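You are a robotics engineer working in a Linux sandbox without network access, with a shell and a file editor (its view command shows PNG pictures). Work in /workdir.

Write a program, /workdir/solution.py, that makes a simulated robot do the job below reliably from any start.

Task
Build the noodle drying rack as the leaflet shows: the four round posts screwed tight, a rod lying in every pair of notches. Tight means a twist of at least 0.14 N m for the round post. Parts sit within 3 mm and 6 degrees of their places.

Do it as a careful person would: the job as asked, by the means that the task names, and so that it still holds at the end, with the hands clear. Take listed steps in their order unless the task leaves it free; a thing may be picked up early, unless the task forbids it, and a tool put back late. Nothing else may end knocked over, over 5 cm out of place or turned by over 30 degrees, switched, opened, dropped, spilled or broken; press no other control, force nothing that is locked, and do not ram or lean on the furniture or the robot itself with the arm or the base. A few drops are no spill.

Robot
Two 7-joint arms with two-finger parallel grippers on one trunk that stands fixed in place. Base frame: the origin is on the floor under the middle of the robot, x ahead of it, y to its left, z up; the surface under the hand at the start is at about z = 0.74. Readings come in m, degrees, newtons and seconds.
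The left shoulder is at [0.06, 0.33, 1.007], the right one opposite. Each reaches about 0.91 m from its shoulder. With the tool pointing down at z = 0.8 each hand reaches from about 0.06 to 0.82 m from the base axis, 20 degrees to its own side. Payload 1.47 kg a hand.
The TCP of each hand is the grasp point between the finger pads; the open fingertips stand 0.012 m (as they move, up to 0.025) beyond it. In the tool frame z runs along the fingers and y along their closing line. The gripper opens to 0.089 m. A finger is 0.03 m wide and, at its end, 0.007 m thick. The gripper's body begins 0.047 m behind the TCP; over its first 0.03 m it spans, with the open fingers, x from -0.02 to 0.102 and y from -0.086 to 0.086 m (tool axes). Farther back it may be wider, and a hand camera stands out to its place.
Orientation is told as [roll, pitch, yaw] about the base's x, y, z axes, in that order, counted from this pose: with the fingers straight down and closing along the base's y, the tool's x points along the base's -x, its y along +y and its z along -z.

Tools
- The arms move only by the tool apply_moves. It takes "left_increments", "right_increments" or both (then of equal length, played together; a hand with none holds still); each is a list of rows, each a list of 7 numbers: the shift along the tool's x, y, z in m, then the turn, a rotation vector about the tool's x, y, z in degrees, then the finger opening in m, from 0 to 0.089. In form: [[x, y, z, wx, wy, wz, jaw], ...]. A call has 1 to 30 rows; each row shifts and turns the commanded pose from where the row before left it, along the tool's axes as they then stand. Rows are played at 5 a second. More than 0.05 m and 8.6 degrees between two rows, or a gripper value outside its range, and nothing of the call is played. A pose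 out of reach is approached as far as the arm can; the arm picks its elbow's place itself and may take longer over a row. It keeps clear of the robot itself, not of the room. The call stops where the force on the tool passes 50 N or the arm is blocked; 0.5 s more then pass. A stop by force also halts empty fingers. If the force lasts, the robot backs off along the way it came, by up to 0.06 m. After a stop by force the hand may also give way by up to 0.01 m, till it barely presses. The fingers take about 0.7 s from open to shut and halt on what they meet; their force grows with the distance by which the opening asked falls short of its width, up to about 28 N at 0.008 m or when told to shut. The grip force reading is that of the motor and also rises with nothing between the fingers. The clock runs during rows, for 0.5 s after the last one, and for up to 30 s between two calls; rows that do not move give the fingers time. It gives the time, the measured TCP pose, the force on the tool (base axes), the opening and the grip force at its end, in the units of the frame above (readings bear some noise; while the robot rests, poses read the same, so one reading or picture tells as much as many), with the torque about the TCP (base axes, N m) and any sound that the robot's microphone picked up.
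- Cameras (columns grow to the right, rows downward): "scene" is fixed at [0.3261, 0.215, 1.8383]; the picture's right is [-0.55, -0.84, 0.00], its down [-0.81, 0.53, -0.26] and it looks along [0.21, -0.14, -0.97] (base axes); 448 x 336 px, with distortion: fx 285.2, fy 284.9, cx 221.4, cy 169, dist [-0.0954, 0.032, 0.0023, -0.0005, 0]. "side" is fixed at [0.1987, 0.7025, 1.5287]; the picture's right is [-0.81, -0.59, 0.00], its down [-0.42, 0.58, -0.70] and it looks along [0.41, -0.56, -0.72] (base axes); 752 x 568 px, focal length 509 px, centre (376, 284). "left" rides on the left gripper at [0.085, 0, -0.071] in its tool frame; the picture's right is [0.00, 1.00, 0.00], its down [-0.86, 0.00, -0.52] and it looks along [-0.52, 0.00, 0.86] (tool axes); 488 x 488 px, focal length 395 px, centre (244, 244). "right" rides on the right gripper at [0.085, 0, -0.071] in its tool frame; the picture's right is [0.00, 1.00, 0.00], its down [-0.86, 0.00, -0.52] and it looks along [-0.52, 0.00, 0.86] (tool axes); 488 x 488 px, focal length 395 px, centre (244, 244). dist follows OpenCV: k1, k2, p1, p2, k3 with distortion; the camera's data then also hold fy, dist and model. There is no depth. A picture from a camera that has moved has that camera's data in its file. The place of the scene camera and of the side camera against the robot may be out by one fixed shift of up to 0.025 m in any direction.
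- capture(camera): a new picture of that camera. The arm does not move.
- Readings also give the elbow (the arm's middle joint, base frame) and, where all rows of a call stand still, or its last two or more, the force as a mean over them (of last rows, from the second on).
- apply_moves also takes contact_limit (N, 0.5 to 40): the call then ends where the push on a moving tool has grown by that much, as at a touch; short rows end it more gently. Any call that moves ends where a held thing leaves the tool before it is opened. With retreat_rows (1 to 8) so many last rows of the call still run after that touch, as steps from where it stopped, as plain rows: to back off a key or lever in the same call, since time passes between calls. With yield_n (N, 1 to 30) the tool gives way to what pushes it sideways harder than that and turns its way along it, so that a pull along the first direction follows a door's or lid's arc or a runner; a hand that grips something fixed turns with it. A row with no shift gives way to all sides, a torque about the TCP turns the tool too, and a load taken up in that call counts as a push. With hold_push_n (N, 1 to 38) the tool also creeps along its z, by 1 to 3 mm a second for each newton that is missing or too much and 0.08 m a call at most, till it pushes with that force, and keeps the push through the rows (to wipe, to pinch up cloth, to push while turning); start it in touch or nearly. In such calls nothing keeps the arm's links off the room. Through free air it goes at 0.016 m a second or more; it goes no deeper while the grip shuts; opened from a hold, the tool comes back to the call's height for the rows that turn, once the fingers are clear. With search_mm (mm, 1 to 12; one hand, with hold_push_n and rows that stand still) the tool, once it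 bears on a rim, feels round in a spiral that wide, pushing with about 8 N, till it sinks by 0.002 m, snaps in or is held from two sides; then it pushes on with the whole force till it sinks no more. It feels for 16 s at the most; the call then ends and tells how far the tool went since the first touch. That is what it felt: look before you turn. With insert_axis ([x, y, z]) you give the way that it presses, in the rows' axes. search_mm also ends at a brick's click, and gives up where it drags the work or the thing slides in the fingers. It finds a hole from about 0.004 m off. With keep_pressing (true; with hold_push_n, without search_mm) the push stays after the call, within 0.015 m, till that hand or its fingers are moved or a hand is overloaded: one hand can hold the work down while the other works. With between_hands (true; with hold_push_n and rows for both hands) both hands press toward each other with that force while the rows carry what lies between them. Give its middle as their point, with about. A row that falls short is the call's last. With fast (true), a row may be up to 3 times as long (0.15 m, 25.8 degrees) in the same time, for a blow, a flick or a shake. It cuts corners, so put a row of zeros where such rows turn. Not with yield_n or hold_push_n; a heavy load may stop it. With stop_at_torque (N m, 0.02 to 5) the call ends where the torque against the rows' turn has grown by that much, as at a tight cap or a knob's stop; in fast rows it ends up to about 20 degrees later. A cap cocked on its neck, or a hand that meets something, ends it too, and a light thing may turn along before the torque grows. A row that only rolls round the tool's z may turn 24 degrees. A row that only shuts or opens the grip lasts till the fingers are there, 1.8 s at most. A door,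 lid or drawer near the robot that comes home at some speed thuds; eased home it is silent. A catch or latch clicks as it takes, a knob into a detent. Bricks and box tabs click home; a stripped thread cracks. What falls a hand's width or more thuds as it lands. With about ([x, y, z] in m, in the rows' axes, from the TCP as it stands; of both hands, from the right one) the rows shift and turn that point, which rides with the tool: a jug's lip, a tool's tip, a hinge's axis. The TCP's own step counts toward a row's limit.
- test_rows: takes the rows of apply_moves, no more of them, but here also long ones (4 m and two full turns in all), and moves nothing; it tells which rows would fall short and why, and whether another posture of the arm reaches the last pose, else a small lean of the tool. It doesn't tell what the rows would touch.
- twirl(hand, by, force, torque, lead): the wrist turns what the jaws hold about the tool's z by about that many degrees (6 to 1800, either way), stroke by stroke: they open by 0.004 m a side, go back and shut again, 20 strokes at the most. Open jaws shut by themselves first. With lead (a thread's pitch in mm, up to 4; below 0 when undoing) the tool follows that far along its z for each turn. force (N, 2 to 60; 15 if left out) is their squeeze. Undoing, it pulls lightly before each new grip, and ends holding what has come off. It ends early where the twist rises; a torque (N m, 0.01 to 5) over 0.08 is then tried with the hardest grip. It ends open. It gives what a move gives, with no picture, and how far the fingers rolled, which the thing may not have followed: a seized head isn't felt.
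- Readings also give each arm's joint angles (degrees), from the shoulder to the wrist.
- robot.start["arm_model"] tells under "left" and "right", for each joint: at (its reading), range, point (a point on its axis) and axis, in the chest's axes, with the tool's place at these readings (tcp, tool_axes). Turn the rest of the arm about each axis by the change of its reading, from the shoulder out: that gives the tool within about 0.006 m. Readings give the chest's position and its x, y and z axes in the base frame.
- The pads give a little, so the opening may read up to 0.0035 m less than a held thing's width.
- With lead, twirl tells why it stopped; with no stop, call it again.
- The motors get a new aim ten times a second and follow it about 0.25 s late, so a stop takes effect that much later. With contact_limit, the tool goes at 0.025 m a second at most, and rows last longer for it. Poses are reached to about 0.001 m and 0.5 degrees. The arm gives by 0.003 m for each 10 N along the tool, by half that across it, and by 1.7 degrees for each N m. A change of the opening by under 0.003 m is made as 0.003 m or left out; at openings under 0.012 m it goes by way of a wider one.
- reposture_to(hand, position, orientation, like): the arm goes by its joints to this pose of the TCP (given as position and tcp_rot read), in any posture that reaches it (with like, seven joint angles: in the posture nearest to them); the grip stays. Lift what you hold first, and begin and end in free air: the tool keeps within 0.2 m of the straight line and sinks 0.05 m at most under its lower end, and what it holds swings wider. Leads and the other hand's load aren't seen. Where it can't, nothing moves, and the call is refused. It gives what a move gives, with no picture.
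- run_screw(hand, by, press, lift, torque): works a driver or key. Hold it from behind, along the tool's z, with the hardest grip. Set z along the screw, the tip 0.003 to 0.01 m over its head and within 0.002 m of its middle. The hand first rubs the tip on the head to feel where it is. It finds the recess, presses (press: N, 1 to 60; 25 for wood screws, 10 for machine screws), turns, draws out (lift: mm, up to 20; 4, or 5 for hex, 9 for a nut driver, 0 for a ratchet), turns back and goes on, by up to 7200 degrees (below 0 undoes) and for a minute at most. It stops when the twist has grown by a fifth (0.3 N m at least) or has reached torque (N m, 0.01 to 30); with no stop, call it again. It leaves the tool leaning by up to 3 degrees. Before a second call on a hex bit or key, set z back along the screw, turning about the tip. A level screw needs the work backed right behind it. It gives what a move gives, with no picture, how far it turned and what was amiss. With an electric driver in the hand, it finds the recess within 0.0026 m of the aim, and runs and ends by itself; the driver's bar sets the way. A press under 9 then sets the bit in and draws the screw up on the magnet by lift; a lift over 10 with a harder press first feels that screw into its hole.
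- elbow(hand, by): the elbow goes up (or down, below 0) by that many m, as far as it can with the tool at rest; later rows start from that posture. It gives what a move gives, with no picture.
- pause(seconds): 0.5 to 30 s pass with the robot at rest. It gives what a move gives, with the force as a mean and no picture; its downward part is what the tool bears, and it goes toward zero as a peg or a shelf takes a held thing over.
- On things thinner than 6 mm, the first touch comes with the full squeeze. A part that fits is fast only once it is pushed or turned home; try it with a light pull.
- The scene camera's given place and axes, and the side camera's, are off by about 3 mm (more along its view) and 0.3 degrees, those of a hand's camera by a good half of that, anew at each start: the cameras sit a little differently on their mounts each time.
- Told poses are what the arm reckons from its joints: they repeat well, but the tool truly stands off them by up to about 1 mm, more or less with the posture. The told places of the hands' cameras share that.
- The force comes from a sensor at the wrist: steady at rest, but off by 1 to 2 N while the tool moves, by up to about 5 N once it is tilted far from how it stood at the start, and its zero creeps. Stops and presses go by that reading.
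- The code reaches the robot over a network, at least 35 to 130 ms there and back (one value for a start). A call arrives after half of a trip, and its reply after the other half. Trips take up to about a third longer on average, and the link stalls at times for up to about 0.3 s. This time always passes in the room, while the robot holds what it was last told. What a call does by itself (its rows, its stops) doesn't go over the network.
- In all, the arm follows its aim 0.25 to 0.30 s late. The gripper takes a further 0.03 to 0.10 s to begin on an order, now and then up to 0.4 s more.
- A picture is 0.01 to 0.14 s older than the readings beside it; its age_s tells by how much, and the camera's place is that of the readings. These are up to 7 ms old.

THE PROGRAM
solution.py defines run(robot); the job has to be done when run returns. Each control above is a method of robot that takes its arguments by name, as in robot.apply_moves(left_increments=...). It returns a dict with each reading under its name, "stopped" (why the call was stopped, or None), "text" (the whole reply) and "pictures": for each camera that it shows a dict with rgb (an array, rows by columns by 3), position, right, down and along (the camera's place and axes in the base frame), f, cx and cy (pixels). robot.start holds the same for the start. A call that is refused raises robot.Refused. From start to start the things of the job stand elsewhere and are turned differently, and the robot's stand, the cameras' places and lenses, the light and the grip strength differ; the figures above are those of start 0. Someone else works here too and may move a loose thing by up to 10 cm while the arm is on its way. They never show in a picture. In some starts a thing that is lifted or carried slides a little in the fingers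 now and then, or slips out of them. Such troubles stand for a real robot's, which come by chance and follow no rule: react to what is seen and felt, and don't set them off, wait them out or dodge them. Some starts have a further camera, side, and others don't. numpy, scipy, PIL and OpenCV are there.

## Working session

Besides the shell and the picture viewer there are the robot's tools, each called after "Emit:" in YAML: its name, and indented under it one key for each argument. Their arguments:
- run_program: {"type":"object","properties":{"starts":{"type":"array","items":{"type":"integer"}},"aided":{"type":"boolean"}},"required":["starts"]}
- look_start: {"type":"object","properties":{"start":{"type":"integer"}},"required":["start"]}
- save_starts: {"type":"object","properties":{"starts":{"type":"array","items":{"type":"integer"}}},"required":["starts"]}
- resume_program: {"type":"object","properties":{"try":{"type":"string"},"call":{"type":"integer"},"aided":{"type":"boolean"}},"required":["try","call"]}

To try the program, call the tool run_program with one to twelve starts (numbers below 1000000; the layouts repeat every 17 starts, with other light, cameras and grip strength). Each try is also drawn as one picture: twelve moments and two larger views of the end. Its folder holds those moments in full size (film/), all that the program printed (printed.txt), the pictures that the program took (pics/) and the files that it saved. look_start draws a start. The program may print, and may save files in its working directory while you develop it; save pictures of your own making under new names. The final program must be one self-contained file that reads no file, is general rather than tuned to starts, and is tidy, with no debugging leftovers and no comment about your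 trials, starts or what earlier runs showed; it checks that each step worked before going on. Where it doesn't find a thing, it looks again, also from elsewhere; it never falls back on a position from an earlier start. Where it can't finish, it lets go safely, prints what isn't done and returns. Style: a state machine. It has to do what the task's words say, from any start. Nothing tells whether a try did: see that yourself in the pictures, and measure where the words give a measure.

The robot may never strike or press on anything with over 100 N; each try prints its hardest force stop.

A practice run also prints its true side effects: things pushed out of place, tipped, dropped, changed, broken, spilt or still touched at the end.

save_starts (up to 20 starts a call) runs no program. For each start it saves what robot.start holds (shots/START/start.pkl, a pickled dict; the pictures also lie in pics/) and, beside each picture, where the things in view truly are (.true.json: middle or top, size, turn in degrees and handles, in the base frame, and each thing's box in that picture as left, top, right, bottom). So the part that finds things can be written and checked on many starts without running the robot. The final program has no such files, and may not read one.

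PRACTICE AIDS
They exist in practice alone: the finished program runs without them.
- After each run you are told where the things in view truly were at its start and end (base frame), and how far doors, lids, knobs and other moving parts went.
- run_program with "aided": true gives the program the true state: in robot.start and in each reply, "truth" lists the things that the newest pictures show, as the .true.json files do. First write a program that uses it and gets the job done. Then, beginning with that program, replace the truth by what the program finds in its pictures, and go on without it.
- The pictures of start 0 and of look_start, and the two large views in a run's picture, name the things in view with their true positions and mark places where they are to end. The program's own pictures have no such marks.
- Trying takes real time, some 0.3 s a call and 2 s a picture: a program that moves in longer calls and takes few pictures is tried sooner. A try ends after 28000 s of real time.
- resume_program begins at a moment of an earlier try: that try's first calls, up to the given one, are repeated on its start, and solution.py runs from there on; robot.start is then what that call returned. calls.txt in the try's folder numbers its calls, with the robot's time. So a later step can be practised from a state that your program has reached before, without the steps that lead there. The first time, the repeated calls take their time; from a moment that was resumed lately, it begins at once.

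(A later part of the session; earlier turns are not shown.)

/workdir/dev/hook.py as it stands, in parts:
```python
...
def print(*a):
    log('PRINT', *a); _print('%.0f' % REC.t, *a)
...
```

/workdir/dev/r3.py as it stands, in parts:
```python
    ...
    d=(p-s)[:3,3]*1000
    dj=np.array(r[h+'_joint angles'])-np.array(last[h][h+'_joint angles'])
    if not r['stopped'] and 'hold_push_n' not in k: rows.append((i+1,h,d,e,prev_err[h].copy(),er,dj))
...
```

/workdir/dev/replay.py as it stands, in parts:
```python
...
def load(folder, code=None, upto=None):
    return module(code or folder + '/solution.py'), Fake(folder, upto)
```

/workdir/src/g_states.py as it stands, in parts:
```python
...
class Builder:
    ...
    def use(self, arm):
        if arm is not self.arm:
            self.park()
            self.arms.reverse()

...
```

```bash
cd /workdir; dev/lg 017_start107 549 696 170 | grep -v "d \[-\?0\.[01]\? \+-\?0\.[01]\? \+-\?0\.[01]\?\]" | grep -v " w 0.088"
```

```text
 549 1178.5 fit base 15 views 4 score 0.57 8815 at [ 0.5501 -0.0511 0.753 ] d [-1.2 0.2 0.1] [ 0. 0. -0.]
 549 1178.5 fit round post 1 views 4 score 0.75 321 at [0.475 0.081 0.94 ] d [-0.1 0.4 -0.4] [-0.3 -0.2 0. ]
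 549 1178.5 fit round post 1 views 4 score 0.79 237 at [0.6443 0.0663 0.94 ] d [-0.3 0.6 -0.4] [-0.1 -0. -0. ]
 549 1178.5 fit round post 1 views 4 score 0.71 255 at [ 0.4533 -0.168 0.94 ] d [ 0.2 0. -0. ] [-0. -0.3 -0. ]
 549 1178.5 fit round post 1 views 4 score 0.71 260 at [ 0.6227 -0.1827 0.94 ] d [-0.3 -0. 0.4] [-0. -0.2 0. ]
 549 1178.5 fit rod 1 views 4 score 0.67 901 at [ 0.4988 -0.0452 0.8847] d [-0.3 1.7 -1.5] [-0.3 0. -0.2]
 549 1178.5 PRINT step 4 rod at [0.0 0.051 0.117]: out of place
 549 1178.5 fit rod 1 views 4 score 0.61 900 at [ 0.5319 -0.0491 0.883 ] d [0.7 2.9 0.2] [ 0.1 -0. -0.2]
 549 1178.5 fit rod 1 views 4 score 0.61 899 at [ 0.5326 -0.0461 0.8833] d [0. 0.1 0. ] [-0.1 0. -0. ]
 549 1178.5 PRINT step 4 rod at [0.0 0.017 0.117]: out of place
 549 1178.5 fit rod 1 views 4 score 0.63 887 at [ 0.5654 -0.0521 0.882 ] d [1.1 1.1 1.3] [-0. 0. 0.]
 549 1178.5 fit rod 1 views 4 score 0.60 935 at [ 0.6008 -0.0551 0.8826] d [-1. -4.4 0.2] [-0.8 0.1 0. ]
 549 1178.5 PRINT step 4 rod at [0.0 -0.051 0.117]: out of place
 549 1178.5 CHOOSE right step 5 round post at [-0.125 0.085 0.111]
 550 1178.5 APPROACH right step 4 rod at [0.0 -0.051 0.117]
 550 1178.5 plan right [ 0.5998 -0.0595 0.8828] cost 0.8 lean [-0. -0.] [0.0284 0.3258] grip [0. 0. 0.014] detour False
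 552 1182.3 fit base 12 views 1 score 0.66 1644 at [ 0.5488 -0.0508 0.753 ] d [-0.5 0.8 0.5] [0. 0. 0.2]
 554 1184.1 fit rod 1 views 1 score 0.67 232 at [ 0.5998 -0.0595 0.8828] d [-0.3 0.7 0. ] [ 0. -0. 0.]
 555 1187.7 r 14 p [0.5999 -0.059 0.9676] [0.0 0.2 -94.9] F [-0.9 0.3 0.1] T [-0.04 -0.12 0.0] w 0.0203 
 556 1187.7 fit rod 1 views 1 score 0.77 154 at [ 0.5995 -0.0589 0.8829] d [-0.5 0.7 0. ] [-0.1 0. -0.1]
 556 1187.7 GRASP right step 4 rod at [0.0 -0.051 0.117]
 557 1192.5 r 19 p [0.5995 -0.0593 0.8968] [0.2 -0.3 -95.0] F [-0.4 0.1 0.2] T [-0.03 -0.05 0.0] w 0.0203 cl4.0 
 558 1192.5 fit rod 1 views 1 score 0.87 82 at [ 0.5989 -0.0588 0.8829] d [-0.3 0. 0. ] [ 0.1 -0. 0.1]
 559 1193.7 r 1 p [0.5993 -0.0593 0.8969] [0.2 -0.3 -95.0] F [-0.7 0.5 0.3] T [-0.05 -0.05 0.01] w 0.0112 
 560 1195.1 r 3 p [0.599 -0.0595 0.9312] [0.2 -0.3 -95.0] F [-0.5 0.2 0.0] T [-0.04 -0.08 0.0] w 0.0112 
 560 1195.1 CARRY right step 4 rod at [0.0 -0.051 0.117]
 561 1196.3 r 3 p [0.6388 -0.0282 0.9396] [-0.3 -0.6 -95.1] F [-7.6 -1.5 0.5] T [-0.1 0.08 -0.11] w 0.0112 
 562 1196.3 fit base 12 views 1 score 0.30 177 at [ 0.5993 -0.0543 0.883 ] d [ 4.4 -1.1 -0.4] [0. 0. 0.3]
 562 1196.3 PRINT the rack is not where it was
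 563 1201.1 r 19 p [0.4148 -0.1283 1.2091] [-0.4 28.5 -165.8] F [-0.6 0.1 -0.4] T [-0.02 -0.08 -0.02] w 0.0112 
 564 1201.9 r 1 p [0.4143 -0.124 1.2103] [-0.3 28.1 -165.6] F [-0.4 0.2 -0.5] T [-0.03 -0.07 -0.01] w 0.0112 
 566 1204.1 r 7 p [0.4154 -0.0002 1.2106] [0.1 28.2 -159.3] F [-0.1 0.1 -0.6] T [-0.01 -0.04 0.0] w 0.0112 
 568 1206.5 r 7 p [0.5424 0.0025 1.2101] [0.0 28.3 -163.2] F [-0.5 0.4 -0.8] T [-0.04 -0.1 -0.04] w 0.0112 
 570 1208.8 r 7 p [0.5409 -0.1216 1.2101] [0.1 27.7 -169.0] F [-0.5 0.5 -0.4] T [-0.05 -0.07 -0.04] w 0.0112 
 571 1208.8 fit base 1 views 4 score 0.42 993 at [ 0.558 -0.048 0.766] d [-0.3 -1.9 0. ] [0. 0. 0.2]
 571 1208.8 fit base 1 views 4 score 0.36 982 at [ 0.56 -0.028 0.766] d [ 0.3 -2.2 0. ] [0. 0. 0.2]
 571 1208.8 fit base 1 views 4 score 0.24 1014 at [ 0.678 -0.064 0.766] d [6.2 0.8 0. ] [ 0. 0. -0.]
 571 1208.8 fit base 1 views 4 score 0.25 1093 at [ 0.634 -0.058 0.766] d [3.8 0. 0. ] [ 0. 0. -0.6]
 571 1208.8 fit base 1 views 4 score 0.38 946 at [ 0.552 -0.088 0.766] d [1.4 4.4 0. ] [0. 0. 0.1]
 571 1208.8 fit base 1 views 4 score 0.20 1011 at [ 0.682 -0.028 0.766] d [5.8 0.6 0. ] [0. 0. 1.1]
 571 1208.8 fit base 12 views 4 score 0.57 4821 at [ 0.5577 -0.0499 0.753 ] d [ 0.9 2.2 -2. ] [ 0. 0. -0.2]
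 571 1208.8 CARRY right step 4 rod at [0.0 -0.051 0.117]
 572 1214.9 r 15 p [0.5742 -0.0192 0.9407] [0.2 0.1 -97.8] F [-0.3 0.3 -0.2] T [-0.05 -0.04 0.01] w 0.0112 
 573 1214.9 fit base 12 views 1 score 0.63 203 at [ 0.6094 -0.0543 0.883 ] d [-0.7 -0.9 0.5] [0. 0. 0.]
 573 1214.9 fit rod 1 views 1 score 0.71 36 at [ 0.5743 -0.0192 0.9267] d [ 1.4 -0.2 0.3] [ 0. -0. -0.2]
 573 1214.9 fit rod 1 views 1 score 0.72 36 at [ 0.5743 -0.0192 0.9267] d [ 1.3 -0.3 1.2] [-0.6 0.1 -0.2]
 573 1214.9 SEAT right step 4 rod at [0.0 -0.051 0.117]
 574 1219.4 r 18 p [0.6082 -0.0553 0.9121] [0.2 0.1 -97.3] F [-0.4 0.1 0.0] T [-0.02 -0.06 0.01] w 0.0112 cl8.0 
 575 1222.5 r 11 p [0.609 -0.0551 0.8972] [0.2 -0.1 -97.4] F [-0.7 -0.2 0.6] T [-0.15 -0.03 -0.02] w 0.0112 cl8.0 TOUCH 11
 576 1224.0 r 3 p [0.609 -0.0551 0.8972] [0.2 -0.1 -97.4] F [-0.5 0.2 0.0] T [-0.03 -0.06 0.01] w 0.0213 
 577 1225.4 r 4 p [0.6084 -0.0548 0.9271] [0.3 -0.1 -97.4] F [-0.4 0.2 -0.1] T [-0.03 -0.05 0.0] w 0.0213 
 578 1226.8 r 4 p [0.6082 -0.0549 0.9729] [0.3 -0.1 -97.4] F [-0.5 0.2 0.0] T [-0.03 -0.07 0.0] w 0.0213 
 578 1226.8 CHECK right step 4 rod at [0.0 -0.051 0.117]
 579 1226.8 fit rod 1 views 1 score 0.80 152 at [ 0.6094 -0.0543 0.883 ] d [ 0. -0.3 0.1] [-0.2 0. 0. ]
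 579 1226.8 CHOOSE right step 4 rod at [0.0 -0.051 0.117]
 580 1226.8 APPROACH right step 4 rod at [0.0 0.017 0.117]
 580 1226.8 plan right [ 0.5326 -0.046 0.8833] cost 0.7 lean [-0. -0.] [0.0776 0.5901] grip [0. 0. 0.014] detour False
 582 1230.6 fit base 13 views 1 score 0.60 1828 at [ 0.5586 -0.0477 0.753 ] d [-0.5 0. -0.9] [0. 0. 0.1]
 584 1232.2 fit rod 1 views 1 score 0.31 231 at [ 0.5326 -0.046 0.8833] d [ 2.2 5. -0.1] [ 0.1 -0. 0.6]
 584 1232.2 PRINT a rod is not where it was seen
 584 1232.2 SURVEY right step 4 rod at [0.0 0.017 0.117]
 609 1260.6 fit base 13 views 12 score 0.47 6463 at [ 0.5581 -0.0476 0.753 ] d [-0.2 -0.1 -0.8] [ 0. 0. -0.1]
 617 1269.7 fit base 13 views 4 score 0.50 7041 at [ 0.5579 -0.0477 0.753 ] d [ 1.1 -0.1 -0.9] [ 0. 0. -0.]
 617 1269.7 fit round post 1 views 4 score 0.66 277 at [0.4912 0.0872 0.94 ] d [-0.2 -1.2 0.6] [-0.3 0.1 -0. ]
 617 1269.7 fit round post 1 views 4 score 0.66 277 at [0.491 0.086 0.9405] d [-0. -0.1 0.3] [0. 0. 0.]
 617 1269.7 fit round post 1 views 4 score 0.66 277 at [0.491 0.0859 0.9408] d [-0. -0.1 0. ] [-0.1 0. 0. ]
 617 1269.7 fit round post 1 views 4 score 0.68 290 at [0.6597 0.065 0.94 ] d [-0.6 -0.8 -0. ] [ 0.3 -0. -0. ]
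 617 1269.7 fit round post 1 views 4 score 0.64 268 at [ 0.4584 -0.1606 0.94 ] d [0.7 2.5 1. ] [-0.2 0.1 0. ]
 617 1269.7 fit round post 1 views 4 score 0.64 268 at [ 0.4592 -0.1581 0.9409] d [0.1 0.1 0.5] [0. 0. 0.]
 617 1269.7 fit round post 1 views 4 score 0.57 272 at [ 0.627 -0.1829 0.94 ] d [-0.2 2.6 0.6] [-0.1 0. 0. ]
 617 1269.7 fit round post 1 views 4 score 0.57 273 at [ 0.6268 -0.1803 0.9405] d [-0.1 0.1 0.3] [0. 0. 0.]
 617 1269.7 fit round post 1 views 4 score 0.57 273 at [ 0.6267 -0.1801 0.9409] d [-0. 0.1 0.2] [-0. -0. 0.]
 617 1269.7 fit rod 1 views 4 score 0.51 938 at [ 0.5767 -0.0487 0.8833] d [-0. 0.7 0.2] [-0. -0. -0.]
 617 1269.7 fit rod 1 views 4 score 0.52 924 at [ 0.6098 -0.0545 0.883 ] d [ 0.7 -1. -0.1] [-0.1 0. -0.1]
 617 1269.7 fit rod 1 views 4 score 0.52 923 at [ 0.6105 -0.0555 0.8829] d [ 0. -0. 0.] [0. 0. 0.]
 617 1269.7 fit rail 1 views 16 score 0.61 2230 at [ 0.4989 -0.4111 0.7594] d [-0.5 -0.5 0.3] [-1. -0.1 -0.1]
 617 1269.7 fit rail 1 views 16 score 0.61 2231 at [ 0.4984 -0.4116 0.7597] d [ 0. -0. 0.] [-0.4 -0. 0. ]
 617 1269.7 fit rail 1 views 16 score 0.61 2231 at [ 0.4984 -0.4116 0.7597] d [ 0. -0. 0.] [-0.3 0. -0. ]
 617 1269.7 fit rod 1 views 16 score 0.52 1180 at [0.5567 0.3071 0.7633] d [ 0. 0.2 -1. ] [-0. -0.1 -0. ]
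 617 1269.7 fit rod 1 views 16 score 0.52 1180 at [0.5568 0.3072 0.7623] d [ 0. 0. -0.] [0. 0. 0.]
 617 1269.7 fit rod 1 views 16 score 0.47 1144 at [0.5569 0.3391 0.7625] d [-0.1 0.3 -0.4] [-0. -0.3 0.1]
 617 1269.7 fit rod 1 views 16 score 0.50 1321 at [0.5563 0.275 0.7633] d [ 0.5 -0.1 -0.3] [ 0. -0. -0.2]
 617 1269.7 fit rod 1 views 16 score 0.50 1322 at [0.5568 0.2749 0.763 ] d [ 0. -0. -0.] [0. 0. 0.]
 617 1269.7 fit rail 1 views 16 score 0.71 600 at [ 0.57 -0.5444 0.7522] d [-1.1 0. -0.5] [-0.2 -0.1 -0.1]
 617 1269.7 fit rod 1 views 16 score 0.26 148 at [ 0.6571 -0.0593 0.7444] d [0. 1.9 1.8] [ 0.7 -0.1 -0.7]
 617 1269.7 fit rod 1 views 16 score 0.19 90 at [ 0.6572 -0.0574 0.7463] d [0.3 0.9 0.7] [ 1.4 -0.1 -1.1]
 617 1269.7 fit rod 1 views 16 score 0.26 140 at [ 0.6572 -0.0574 0.7463] d [0.1 0.6 0.2] [ 0.6 -0.1 0.1]
 617 1269.7 fit rod 1 views 16 score 0.37 1641 at [ 0.4985 -0.0436 0.8832] d [ 8.6 6.1 -0.6] [ 0.4 -0. -2. ]
 617 1269.7 fit rod 1 views 16 score 0.44 1636 at [ 0.5072 -0.0375 0.8826] d [ 2. -0.1 0.4] [0. 0. 0.]
 617 1269.7 fit rod 1 views 16 score 0.51 1698 at [ 0.5091 -0.0376 0.883 ] d [-0. 0. 1.2] [-0.3 0. -0.6]
 617 1269.7 fit rod 1 views 16 score 0.44 1704 at [ 0.5424 -0.0456 0.883 ] d [-0.4 3.5 -0.1] [-0.3 0. 0.2]
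 617 1269.7 fit rod 1 views 16 score 0.44 1706 at [ 0.542 -0.0421 0.8829] d [ 0. 0.1 -0. ] [0. 0. 0.]
 617 1269.7 fit rod 1 views 16 score 0.44 1708 at [ 0.542 -0.0421 0.8829] d [ 0. 0.1 -0. ] [-0. 0. 0.]
 617 1269.7 fit rod 1 views 16 score 0.53 746 at [ 0.5087 -0.0412 0.883 ] d [0. 3.6 0.7] [ 0.3 -0. -0.2]
 617 1269.7 fit rod 1 views 16 score 0.45 687 at [ 0.5087 -0.0376 0.8837] d [ 0.5 -0.6 0.7] [0. 0. 0.]
 617 1269.7 fit rod 1 views 16 score 0.58 472 at [ 0.5087 -0.0376 0.8837] d [0.7 0.6 1.5] [-0.3 0. 0.2]
 617 1269.7 fit rod 1 views 16 score 0.52 978 at [ 0.5094 -0.037 0.8852] d [-0.6 -0.5 -1.6] [ 0.1 -0. -0.1]
 617 1269.7 searched rod [0.747] 8s
 617 1269.7 searched rod [0.744 0.766 np.float64(0.88) np.float64(0.89)] 29s
 617 1269.7 searched rod [0.745 0.766] 67s
 617 1269.7 PRINT not found: {'rod': 2}
 617 1269.7 SURVEY left step 4 rod at [0.0 0.017 0.117]
 642 1334.1 fit base 13 views 12 score 0.45 7978 at [ 0.5591 -0.0478 0.753 ] d [-0.7 0.3 0.1] [ 0. 0. -0.1]
 650 1345.2 fit base 13 views 4 score 0.60 7027 at [ 0.5583 -0.0475 0.753 ] d [ 0. -0.3 -1. ] [0. 0. 0.2]
 650 1345.2 fit round post 1 views 4 score 0.72 323 at [0.4902 0.0871 0.94 ] d [ 0.1 -0.6 -0.5] [-0.1 -0. 0. ]
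 650 1345.2 fit round post 1 views 4 score 0.76 227 at [0.6588 0.0651 0.94 ] d [-0.4 -0.5 0.1] [-0.1 0.1 -0. ]
 650 1345.2 fit round post 1 views 4 score 0.75 244 at [ 0.4579 -0.1608 0.94 ] d [0.4 2.6 0.7] [-0.7 -0.2 -0. ]
 650 1345.2 fit round post 1 views 4 score 0.72 265 at [ 0.6265 -0.1828 0.94 ] d [ 0.1 2.3 -0.3] [-0.8 -0.1 0. ]
 650 1345.2 fit rod 1 views 4 score 0.60 884 at [ 0.576 -0.048 0.8835] d [-0.2 -0.2 0.1] [-0. 0. 0.]
 650 1345.2 fit rod 1 views 4 score 0.60 933 at [ 0.6098 -0.0555 0.8829] d [ 0. 0. -0.3] [-0.3 0. -0. ]
 650 1345.2 fit rod 1 views 4 score 0.60 933 at [ 0.6098 -0.0555 0.8826] d [ 0. 0. -0.] [0. 0. 0.]
 650 1345.2 fit rod 1 views 4 score 0.60 933 at [ 0.6098 -0.0555 0.8826] d [ 0. 0. -0.] [-0.1 0. -0. ]
 650 1345.2 fit rod 1 views 4 score 0.60 933 at [ 0.6098 -0.0555 0.8826] d [ 0. 0. -0.] [-0.1 0. -0. ]
 650 1345.2 fit rail 1 views 16 score 0.69 2233 at [ 0.4984 -0.4116 0.7597] d [0.4 0.4 0.5] [ 1.6 -0.1 0.1]
 650 1345.2 fit rod 1 views 16 score 0.56 1225 at [0.5568 0.3072 0.7623] d [-0. -0.1 -0.4] [-0. 0.1 0.1]
 650 1345.2 fit rod 1 views 16 score 0.56 1225 at [0.5567 0.3072 0.762 ] d [ 0. -0. 0.] [0. 0. 0.]
 650 1345.2 fit rod 1 views 16 score 0.49 1121 at [0.5568 0.3394 0.7621] d [ 0. -0. 0.] [0. 0. 0.]
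 650 1345.2 fit rod 1 views 16 score 0.49 1120 at [0.5568 0.3394 0.7621] d [ 0. -0. 0.] [0. 0. 0.]
 650 1345.2 fit rod 1 views 16 score 0.52 1321 at [0.5568 0.2749 0.763 ] d [-0.1 0.2 -1. ] [-0. -0.1 0.1]
 650 1345.2 fit rail 1 views 16 score 0.69 929 at [ 0.5688 -0.5444 0.7517] d [0.4 0.2 1.3] [-0.6 0.2 -0. ]
 650 1345.2 fit rod 1 views 16 score 0.58 1619 at [ 0.5091 -0.0375 0.8842] d [-0.4 -0.1 -0.5] [-0.2 0. 0. ]
 650 1345.2 fit rod 1 views 16 score 0.51 1719 at [ 0.5417 -0.0457 0.883 ] d [ 0.2 3.4 -0.2] [-0.3 0. 0.1]
 650 1345.2 fit rod 1 views 16 score 0.51 1720 at [ 0.5419 -0.0422 0.8828] d [ 0. 0. -0.] [0. 0. 0.]
 650 1345.2 fit rod 1 views 16 score 0.58 588 at [ 0.508 -0.0413 0.883 ] d [0.9 3.2 1.2] [-0.3 0. -0.1]
 650 1345.2 fit rod 1 views 16 score 0.61 791 at [ 0.5089 -0.0381 0.8842] d [-0.3 0.7 -0.4] [0. 0. 0.]
 650 1345.2 fit rod 1 views 16 score 0.58 566 at [ 0.5086 -0.0374 0.8838] d [ 0.3 -0.7 1. ] [-0.2 0. 0. ]
 650 1345.2 fit rod 1 views 16 score 0.59 570 at [ 0.5086 -0.0374 0.8838] d [ 0.3 -0.6 0.6] [-0.1 0. 0. ]
 650 1345.2 found rod [0.5943 0.4102 0.7489] axis [-0.9998 0.0181 -0.0029] x [-0.0029 -0. 1. ] 0.46
 650 1345.2 searched rod [0.747] 8s
 650 1345.2 found rod [ 0.6648 -0.0681 0.7343] axis [ 0.129 0.9914 -0.0236] x [0.0031 0.0234 0.9997] 0.50
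 650 1345.2 searched rod [0.744 0.766 np.float64(0.88) np.float64(0.89)] 21s
 650 1345.2 SHIFT_BASE right step 4 rod at [0.0 0.017 0.117]
 650 1345.2 CHOOSE right step 4 rod at [0.0 0.017 0.117]
 651 1345.2 APPROACH right step 4 rod at [0.0 0.051 0.117]
 651 1345.2 plan right [ 0.5087 -0.0376 0.8837] cost 0.6 lean [-0. -0.] [0.0235 0.124 ] grip [0. 0. 0.014] detour False
 653 1377.4 fit base 13 views 1 score 0.61 1927 at [ 0.5584 -0.0478 0.753 ] d [ 0.1 0.2 -0.9] [ 0. 0. -0.]
 655 1379.2 fit rod 1 views 1 score 0.68 236 at [ 0.5087 -0.0376 0.8837] d [-0.2 0.2 -0.5] [-0. 0. 0.2]
 656 1382.8 r 13 p [0.509 -0.0375 0.9671] [0.0 -0.3 -97.2] F [-0.6 0.2 0.2] T [-0.02 -0.08 0.01] w 0.0217 
 657 1382.8 fit rod 1 views 1 score 0.76 151 at [ 0.5085 -0.0374 0.8833] d [ 0.2 0.7 -0.2] [-0.1 0. -0. ]
 657 1382.8 GRASP right step 4 rod at [0.0 0.051 0.117]
 658 1388.2 r 19 p [0.5085 -0.0379 0.8977] [0.0 -0.3 -97.3] F [-0.3 -0.1 0.0] T [0.01 -0.04 0.01] w 0.0213 cl4.0 
 659 1388.2 fit rod 1 views 1 score 0.87 82 at [ 0.5086 -0.0374 0.883 ] d [-0.4 0.1 -0. ] [-0. 0. 0.]
 660 1389.4 r 1 p [0.5079 -0.037 0.8974] [0.0 -0.3 -97.8] F [-0.5 -0.1 0.0] T [0.02 -0.04 0.02] w 0.0116 
 661 1390.8 r 3 p [0.5084 -0.0376 0.9326] [-0.1 -0.3 -97.8] F [-0.4 0.2 -0.4] T [-0.03 -0.06 0.02] w 0.0116 
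 661 1390.8 CARRY right step 4 rod at [0.0 0.051 0.117]
 662 1392.3 r 3 p [0.5518 -0.0168 0.9414] [0.0 0.3 -97.7] F [-0.3 0.0 -0.5] T [0.0 -0.04 0.01] w 0.0112 
 663 1392.3 fit base 13 views 1 score 0.59 329 at [ 0.5081 -0.0411 0.883 ] d [-0.3 0.3 0.1] [0. 0. 0.2]
 663 1392.3 fit rod 1 views 1 score 0.81 36 at [ 0.5518 -0.0167 0.9274] d [ 0. -0. 0.9] [ 0.7 -0.1 -0.3]
 663 1392.3 fit rod 1 views 1 score 0.85 34 at [ 0.5518 -0.0167 0.9274] d [ 0. -0. 1.4] [ 0.9 -0.1 -0.3]
 663 1392.3 SEAT right step 4 rod at [0.0 0.051 0.117]
 664 1397.0 r 19 p [0.5073 -0.0404 0.9121] [-0.1 -0.4 -97.2] F [-0.4 0.2 -0.4] T [-0.03 -0.05 0.01] w 0.0112 cl8.0 
 665 1400.0 r 11 p [0.5076 -0.0394 0.8972] [0.2 -0.5 -97.2] F [-0.7 -0.1 0.8] T [0.16 -0.08 0.04] w 0.0112 cl8.0 TOUCH 11
 666 1401.5 r 3 p [0.5069 -0.0405 0.8973] [0.2 -0.5 -97.2] F [-0.3 0.0 -0.1] T [0.0 -0.04 0.02] w 0.0213 
 667 1402.9 r 4 p [0.507 -0.0399 0.9269] [0.2 -0.5 -97.2] F [-0.4 -0.1 -0.2] T [0.02 -0.05 0.01] w 0.0213 
 668 1404.3 r 4 p [0.5073 -0.0396 0.972] [0.2 -0.5 -97.3] F [-0.4 0.0 -0.2] T [0.01 -0.06 0.01] w 0.0213 
 668 1404.3 CHECK right step 4 rod at [0.0 0.051 0.117]
 669 1404.3 fit rod 1 views 1 score 0.77 152 at [ 0.5081 -0.0411 0.883 ] d [-0.4 0.6 -0.3] [-0.1 0. 0.2]
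 669 1404.3 CHOOSE right step 4 rod at [0.0 0.051 0.117]
 671 1409.9 APPROACH left step 4 rod at [0.0 0.017 0.117]
 671 1409.9 plan left [0.5567 0.2751 0.762 ] cost 4.0 lean [-0. 0.] [0.0132 0.1006] grip [0. 0. 0.014] detour False
 673 1414.1 fit base 14 views 1 score 0.57 2165 at [ 0.5585 -0.0476 0.753 ] d [0.9 0.5 0.4] [0. 0. 0.1]
 675 1418.1 fit rod 1 views 1 score 0.54 232 at [0.5567 0.2751 0.762 ] d [-0.2 -0.1 -0. ] [0. 0. 0.1]
 676 1420.3 l 5 p [0.5563 0.275 0.8454] [0.2 -0.3 179.9] F [0.0 -0.5 0.2] T [0.05 -0.02 0.0] w 0.0213 
 677 1420.3 fit rod 1 views 1 score 0.73 154 at [0.5565 0.275 0.7619] d [-0.2 0.2 -0.3] [ 0. 0.1 -0.1]
 677 1420.3 GRASP left step 4 rod at [0.0 0.017 0.117]
 678 1425.7 l 19 p [0.5568 0.2756 0.7759] [0.2 -0.2 179.9] F [-0.1 -0.3 0.3] T [0.02 -0.02 0.0] w 0.0213 cl4.0 
 679 1425.7 fit rod 1 views 1 score 0.77 80 at [0.5565 0.2752 0.7617] d [-0. 0.1 0.2] [-0. -0.2 -0. ]
 680 1426.9 l 1 p [0.5563 0.2765 0.7759] [0.2 -0.2 179.9] F [-0.2 -0.7 0.2] T [0.09 -0.03 0.01] w 0.0112 
 681 1428.2 l 3 p [0.5561 0.2758 0.8108] [0.2 -0.2 179.9] F [-0.4 -0.5 0.1] T [0.06 -0.07 0.0] w 0.0112 
 681 1428.2 CARRY left step 4 rod at [0.0 0.017 0.117]
 682 1432.8 l 19 p [0.5375 0.1602 1.0406] [-0.2 -0.1 147.8] F [-0.2 -0.2 -0.3] T [0.0 -0.04 0.0] w 0.0112 
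 683 1435.8 l 19 p [0.5015 -0.0572 1.0405] [0.1 -0.6 86.4] F [-0.1 -0.4 0.2] T [0.03 -0.01 0.02] w 0.0112 
 684 1438.0 l 7 p [0.5011 -0.0692 0.9413] [0.1 -0.2 82.4] F [0.0 -0.4 -0.2] T [0.04 0.0 -0.02] w 0.0112 
 685 1438.0 fit base 14 views 1 score 0.42 322 at [ 0.5427 -0.045 0.883 ] d [-1.4 -0.1 -0.4] [ 0. 0. -0.3]
 685 1438.0 fit rod 1 views 1 score 0.69 37 at [ 0.5011 -0.0691 0.9273] d [ 1.4 -0.2 -0.1] [ 0. -0. -0.]
 685 1438.0 fit rod 1 views 1 score 0.69 38 at [ 0.5011 -0.0691 0.9273] d [ 1.5 -0.3 -0.7] [-0.4 0.1 -0.1]
 685 1438.0 SEAT left step 4 rod at [0.0 0.017 0.117]
 686 1442.5 l 18 p [0.5409 -0.0445 0.9144] [0.1 -0.2 82.3] F [-0.7 -0.2 4.4] T [0.06 -0.02 0.01] w 0.0112 cl8.0 
 687 1444.0 l 11 p [0.5413 -0.0452 0.9143] [0.2 -0.1 82.3] F [-0.1 -0.4 0.7] T [0.02 -0.03 -0.01] w 0.0112 cl8.0 TOUCH 5
 687 1444.0 PRINT step 4 rod at [0.0 0.017 0.117]: it does not go in
 688 1445.3 l 3 p [0.5411 -0.0442 0.9494] [0.2 -0.3 82.3] F [0.0 -0.1 -0.3] T [-0.01 0.0 0.0] w 0.0112 
 688 1445.3 SET_ASIDE left step 4 rod at [0.0 0.017 0.117]
 688 1445.3 PUT_DOWN left step 4 rod at [0.0 0.017 0.117]
 689 1447.3 l 18 p [0.542 -0.0436 1.0104] [0.2 -0.3 82.3] F [-0.6 -0.5 0.0] T [0.06 -0.1 0.0] w 0.0112 
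 690 1447.3 REFUSED apply_moves row 1 steps farther than a row can; nothing moved
 690 1447.3 PRINT stopped while trying to lay it on a bare spot instead: row 1 steps farther than a row can; nothing moved
 690 1447.3 RECOVER left step 4 rod at [0.0 0.017 0.117]
 691 1448.4 l 2 p [0.5422 -0.0434 1.0101] [0.2 -0.3 82.3] F [-0.4 -0.3 0.0] T [0.04 -0.07 0.0] w 0.0112 
 692 1449.3 l 3 p [0.5428 -0.0418 1.0144] [0.2 -0.2 82.8] F [-0.3 -0.6 0.0] T [0.07 -0.06 -0.01] w 0.0112 
 693 1450.1 l 2 p [0.5436 -0.0413 1.0176] [-0.1 0.1 82.8] F [-0.3 -0.7 -0.2] T [0.08 -0.05 0.0] w 0.0112 
 693 1450.1 PRINT stopped while trying to get clear after a move was stopped: the arm fell short
 693 1450.1 RECOVER left step 4 rod at [0.0 0.017 0.117]
 694 1451.2 l 2 p [0.5438 -0.0412 1.0176] [-0.1 0.1 82.8] F [-0.2 -0.7 -0.1] T [0.07 -0.03 0.0] w 0.0112 
 695 1452.0 l 3 p [0.5431 -0.0402 1.0219] [-0.1 0.1 82.8] F [-0.3 -0.5 -0.4] T [0.06 -0.05 0.0] w 0.0112 
 696 1452.8 l 2 p [0.5443 -0.0399 1.025] [-0.1 0.1 83.3] F [-0.2 -0.5 -0.1] T [0.06 -0.03 0.0] w 0.0112 
 696 1452.8 PRINT stopped while trying to get clear after a move was stopped: the arm fell short
 696 1452.8 RECOVER left step 4 rod at [0.0 0.017 0.117]
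```

```bash
cd /workdir; cat > dev/j1.py <<'E'
import pickle, numpy as np, sys, glob
import matplotlib; matplotlib.use('Agg')
import matplotlib.pyplot as plt
runs=sys.argv[1:]
fig,ax=plt.subplots(len(runs),2,figsize=(18,2.6*len(runs)),squeeze=False)
for a,s in zip(ax,runs):
    first,calls=pickle.load(open(f'runs/{s}/calls.pkl','rb'))
    for b,h in zip(a,('left','right')):
        d=np.array([[i+1,*r[h+'_joint angles']] for i,(n,k,r) in enumerate(calls) if not isinstance(r,str) and h+'_joint angles' in r])
        for j in (1,2,3,5): b.plot(d[:,0],d[:,j],lw=0.8,label='j%d'%j)
        short=[i+1 for i,(n,k,r) in enumerate(calls) if n=='apply_moves' and not isinstance(r,str) and f'{h} hand out of reach' in r['text']]
        b.plot(short,[0]*len(short),'kx'); b.set_title(s+' '+h,fontsize=8); b.set_ylim(-185,185); b.grid()
ax[0,0].legend(); plt.tight_layout(); plt.savefig('v/j1.png',dpi=80)
E
python3 dev/j1.py 016_start0 017_start102 017_start103 017_start107 017_start111 2>&1 | tail -3
python3 - <<'E'
import pickle,re,collections
for s in ('016_start0','017_start102','017_start103','017_start107','017_start111'):
    first,calls=pickle.load(open(f'/workdir/runs/{s}/calls.pkl','rb'))
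    c=[]
    for i,(n,k,r) in enumerate(calls):
        if isinstance(r,str): continue
        for l in r['text'].split('\n'):
            if 'out of reach' in l or 'fall short' in l: c.append((i+1,n[:4],l[:4],l[l.find('('):][:120]))
    print(s,len(c)); 
    for x in c[:7]: print('   ',x)
E
```

```text
    import matplotlib; matplotlib.use('Agg')
    ^^^^^^^^^^^^^^^^^
ModuleNotFoundError: No module named 'matplotlib'
016_start0 5
    (47, 'test', 'left', '(row 2: the arm would meet the other arm; short by 0.156 m and 8.0 degrees; no clear posture reaches the last pose from ')
    (48, 'test', 'left', '(row 2: the arm would meet the other arm; short by 0.13 m and 7.0 degrees; no clear posture reaches the last pose from h')
    (173, 'test', 'righ', '(row 3: the arm would meet the other arm; short by 0.035 m and 1.0 degrees; no clear posture reaches the last pose from ')
    (174, 'test', 'righ', '(row 3: the arm would meet the other arm; short by 0.031 m and 0.0 degrees; another posture of the arm reaches the last ')
    (175, 'test', 'righ', '(row 4: the arm would meet the other arm; short by 0.037 m and 11.0 degrees; no clear posture reaches the last pose from')
017_start102 0
017_start103 43
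    (870, 'appl', 'left', '(row 3: joint 1 at its end (1 is at the shoulder); short by 0.02 m and 1.0 degrees)')
    (871, 'appl', 'left', '(row 1: joint 1 at its end (1 is at the shoulder); short by 0.011 m and 0.0 degrees)')
    (873, 'appl', 'left', '(row 1: joint 1 at its end (1 is at the shoulder); short by 0.01 m and 0.0 degrees)')
    (874, 'appl', 'left', '(row 2: joint 1 at its end (1 is at the shoulder); short by 0.01 m and 0.0 degrees)')
    (876, 'appl', 'left', '(row 1: joint 1 at its end (1 is at the shoulder); short by 0.01 m and 0.0 degrees)')
    (877, 'appl', 'left', '(row 3: joint 1 at its end (1 is at the shoulder); short by 0.01 m and 0.0 degrees)')
    (879, 'appl', 'left', '(row 1: joint 1 at its end (1 is at the shoulder); short by 0.01 m and 0.0 degrees)')
017_start107 50
    (683, 'appl', 'left', '(row 12: joint 1 at its end (1 is at the shoulder); short by 0.014 m and 4.0 degrees)')
    (689, 'appl', 'left', '(row 4: joint 1 at its end (1 is at the shoulder); short by 0.019 m and 0.0 degrees)')
    (692, 'appl', 'left', '(row 1: joint 1 at its end (1 is at the shoulder); short by 0.006 m and 0.0 degrees)')
    (693, 'appl', 'left', '(row 1: joint 1 at its end (1 is at the shoulder); short by 0.01 m and 0.0 degrees)')
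    (695, 'appl', 'left', '(row 1: joint 1 at its end (1 is at the shoulder); short by 0.006 m and 0.0 degrees)')
    (696, 'appl', 'left', '(row 1: joint 1 at its end (1 is at the shoulder); short by 0.01 m and 0.0 degrees)')
    (698, 'appl', 'left', '(row 1: joint 1 at its end (1 is at the shoulder); short by 0.006 m and 0.0 degrees)')
017_start111 49
    (927, 'appl', 'left', '(row 15: joint 1 at its end (1 is at the shoulder); short by 0.012 m and 1.0 degrees)')
    (930, 'appl', 'left', '(row 2: joint 1 at its end (1 is at the shoulder); short by 0.012 m and 0.0 degrees)')
    (931, 'appl', 'left', '(row 5: joint 1 at its end (1 is at the shoulder); short by 0.011 m and 0.0 degrees)')
    (934, 'appl', 'left', '(row 1: joint 1 at its end (1 is at the shoulder); short by 0.003 m and 0.0 degrees)')
    (1000, 'appl', 'left', '(row 3: joint 1 at its end (1 is at the shoulder); short by 0.015 m and 1.0 degrees)')
    (1001, 'appl', 'left', '(row 1: joint 1 at its end (1 is at the shoulder); short by 0.01 m and 0.0 degrees)')
    (1003, 'appl', 'left', '(row 1: joint 1 at its end (1 is at the shoulder); short by 0.01 m and 0.0 degrees)')
```

```bash
cd /workdir; cat > dev/j1.py <<'E'
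import pickle, numpy as np, sys, cv2
runs=sys.argv[1:]
W,H=760,200
img=np.full((H*len(runs),2*W,3),255,np.uint8)
for ri,s in enumerate(runs):
    first,calls=pickle.load(open(f'runs/{s}/calls.pkl','rb'))
    for hi,h in enumerate(('left','right')):
        d=np.array([[i+1,*r[h+'_joint angles']] for i,(n,k,r) in enumerate(calls) if not isinstance(r,str) and h+'_joint angles' in r])
        P=lambda x,y:np.column_stack([hi*W+np.asarray(x)*(W-10)/len(calls), ri*H+H/2-np.asarray(y)*H/380]).astype(np.int32)
        for y in (-175,0,175): cv2.polylines(img,[P([0,len(calls)],[y,y])],False,(190,190,190))
        for j,c in ((1,(0,0,255)),(2,(0,160,0)),(3,(255,0,0)),(5,(200,200,0))): cv2.polylines(img,[P(d[:,0],d[:,j])],False,c)
        for i,(n,k,r) in enumerate(calls):
            if n=='apply_moves' and not isinstance(r,str) and f'{h} hand out of reach' in r['text']: cv2.circle(img,tuple(P([i],[0])[0].tolist()),3,(0,0,0))
            if n=='reposture_to' and k['hand']==h: cv2.circle(img,tuple(P([i],[0])[0].tolist()),4,(255,0,255),2)
        cv2.putText(img,f'{s} {h} n={len(calls)}',(hi*W+5,ri*H+20),0,0.45,(0,0,0))
cv2.imwrite('v/j1.png',img)
E
python3 dev/j1.py 016_start0 017_start102 017_start103 017_start107 017_start111
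```

```text
(no output)
```

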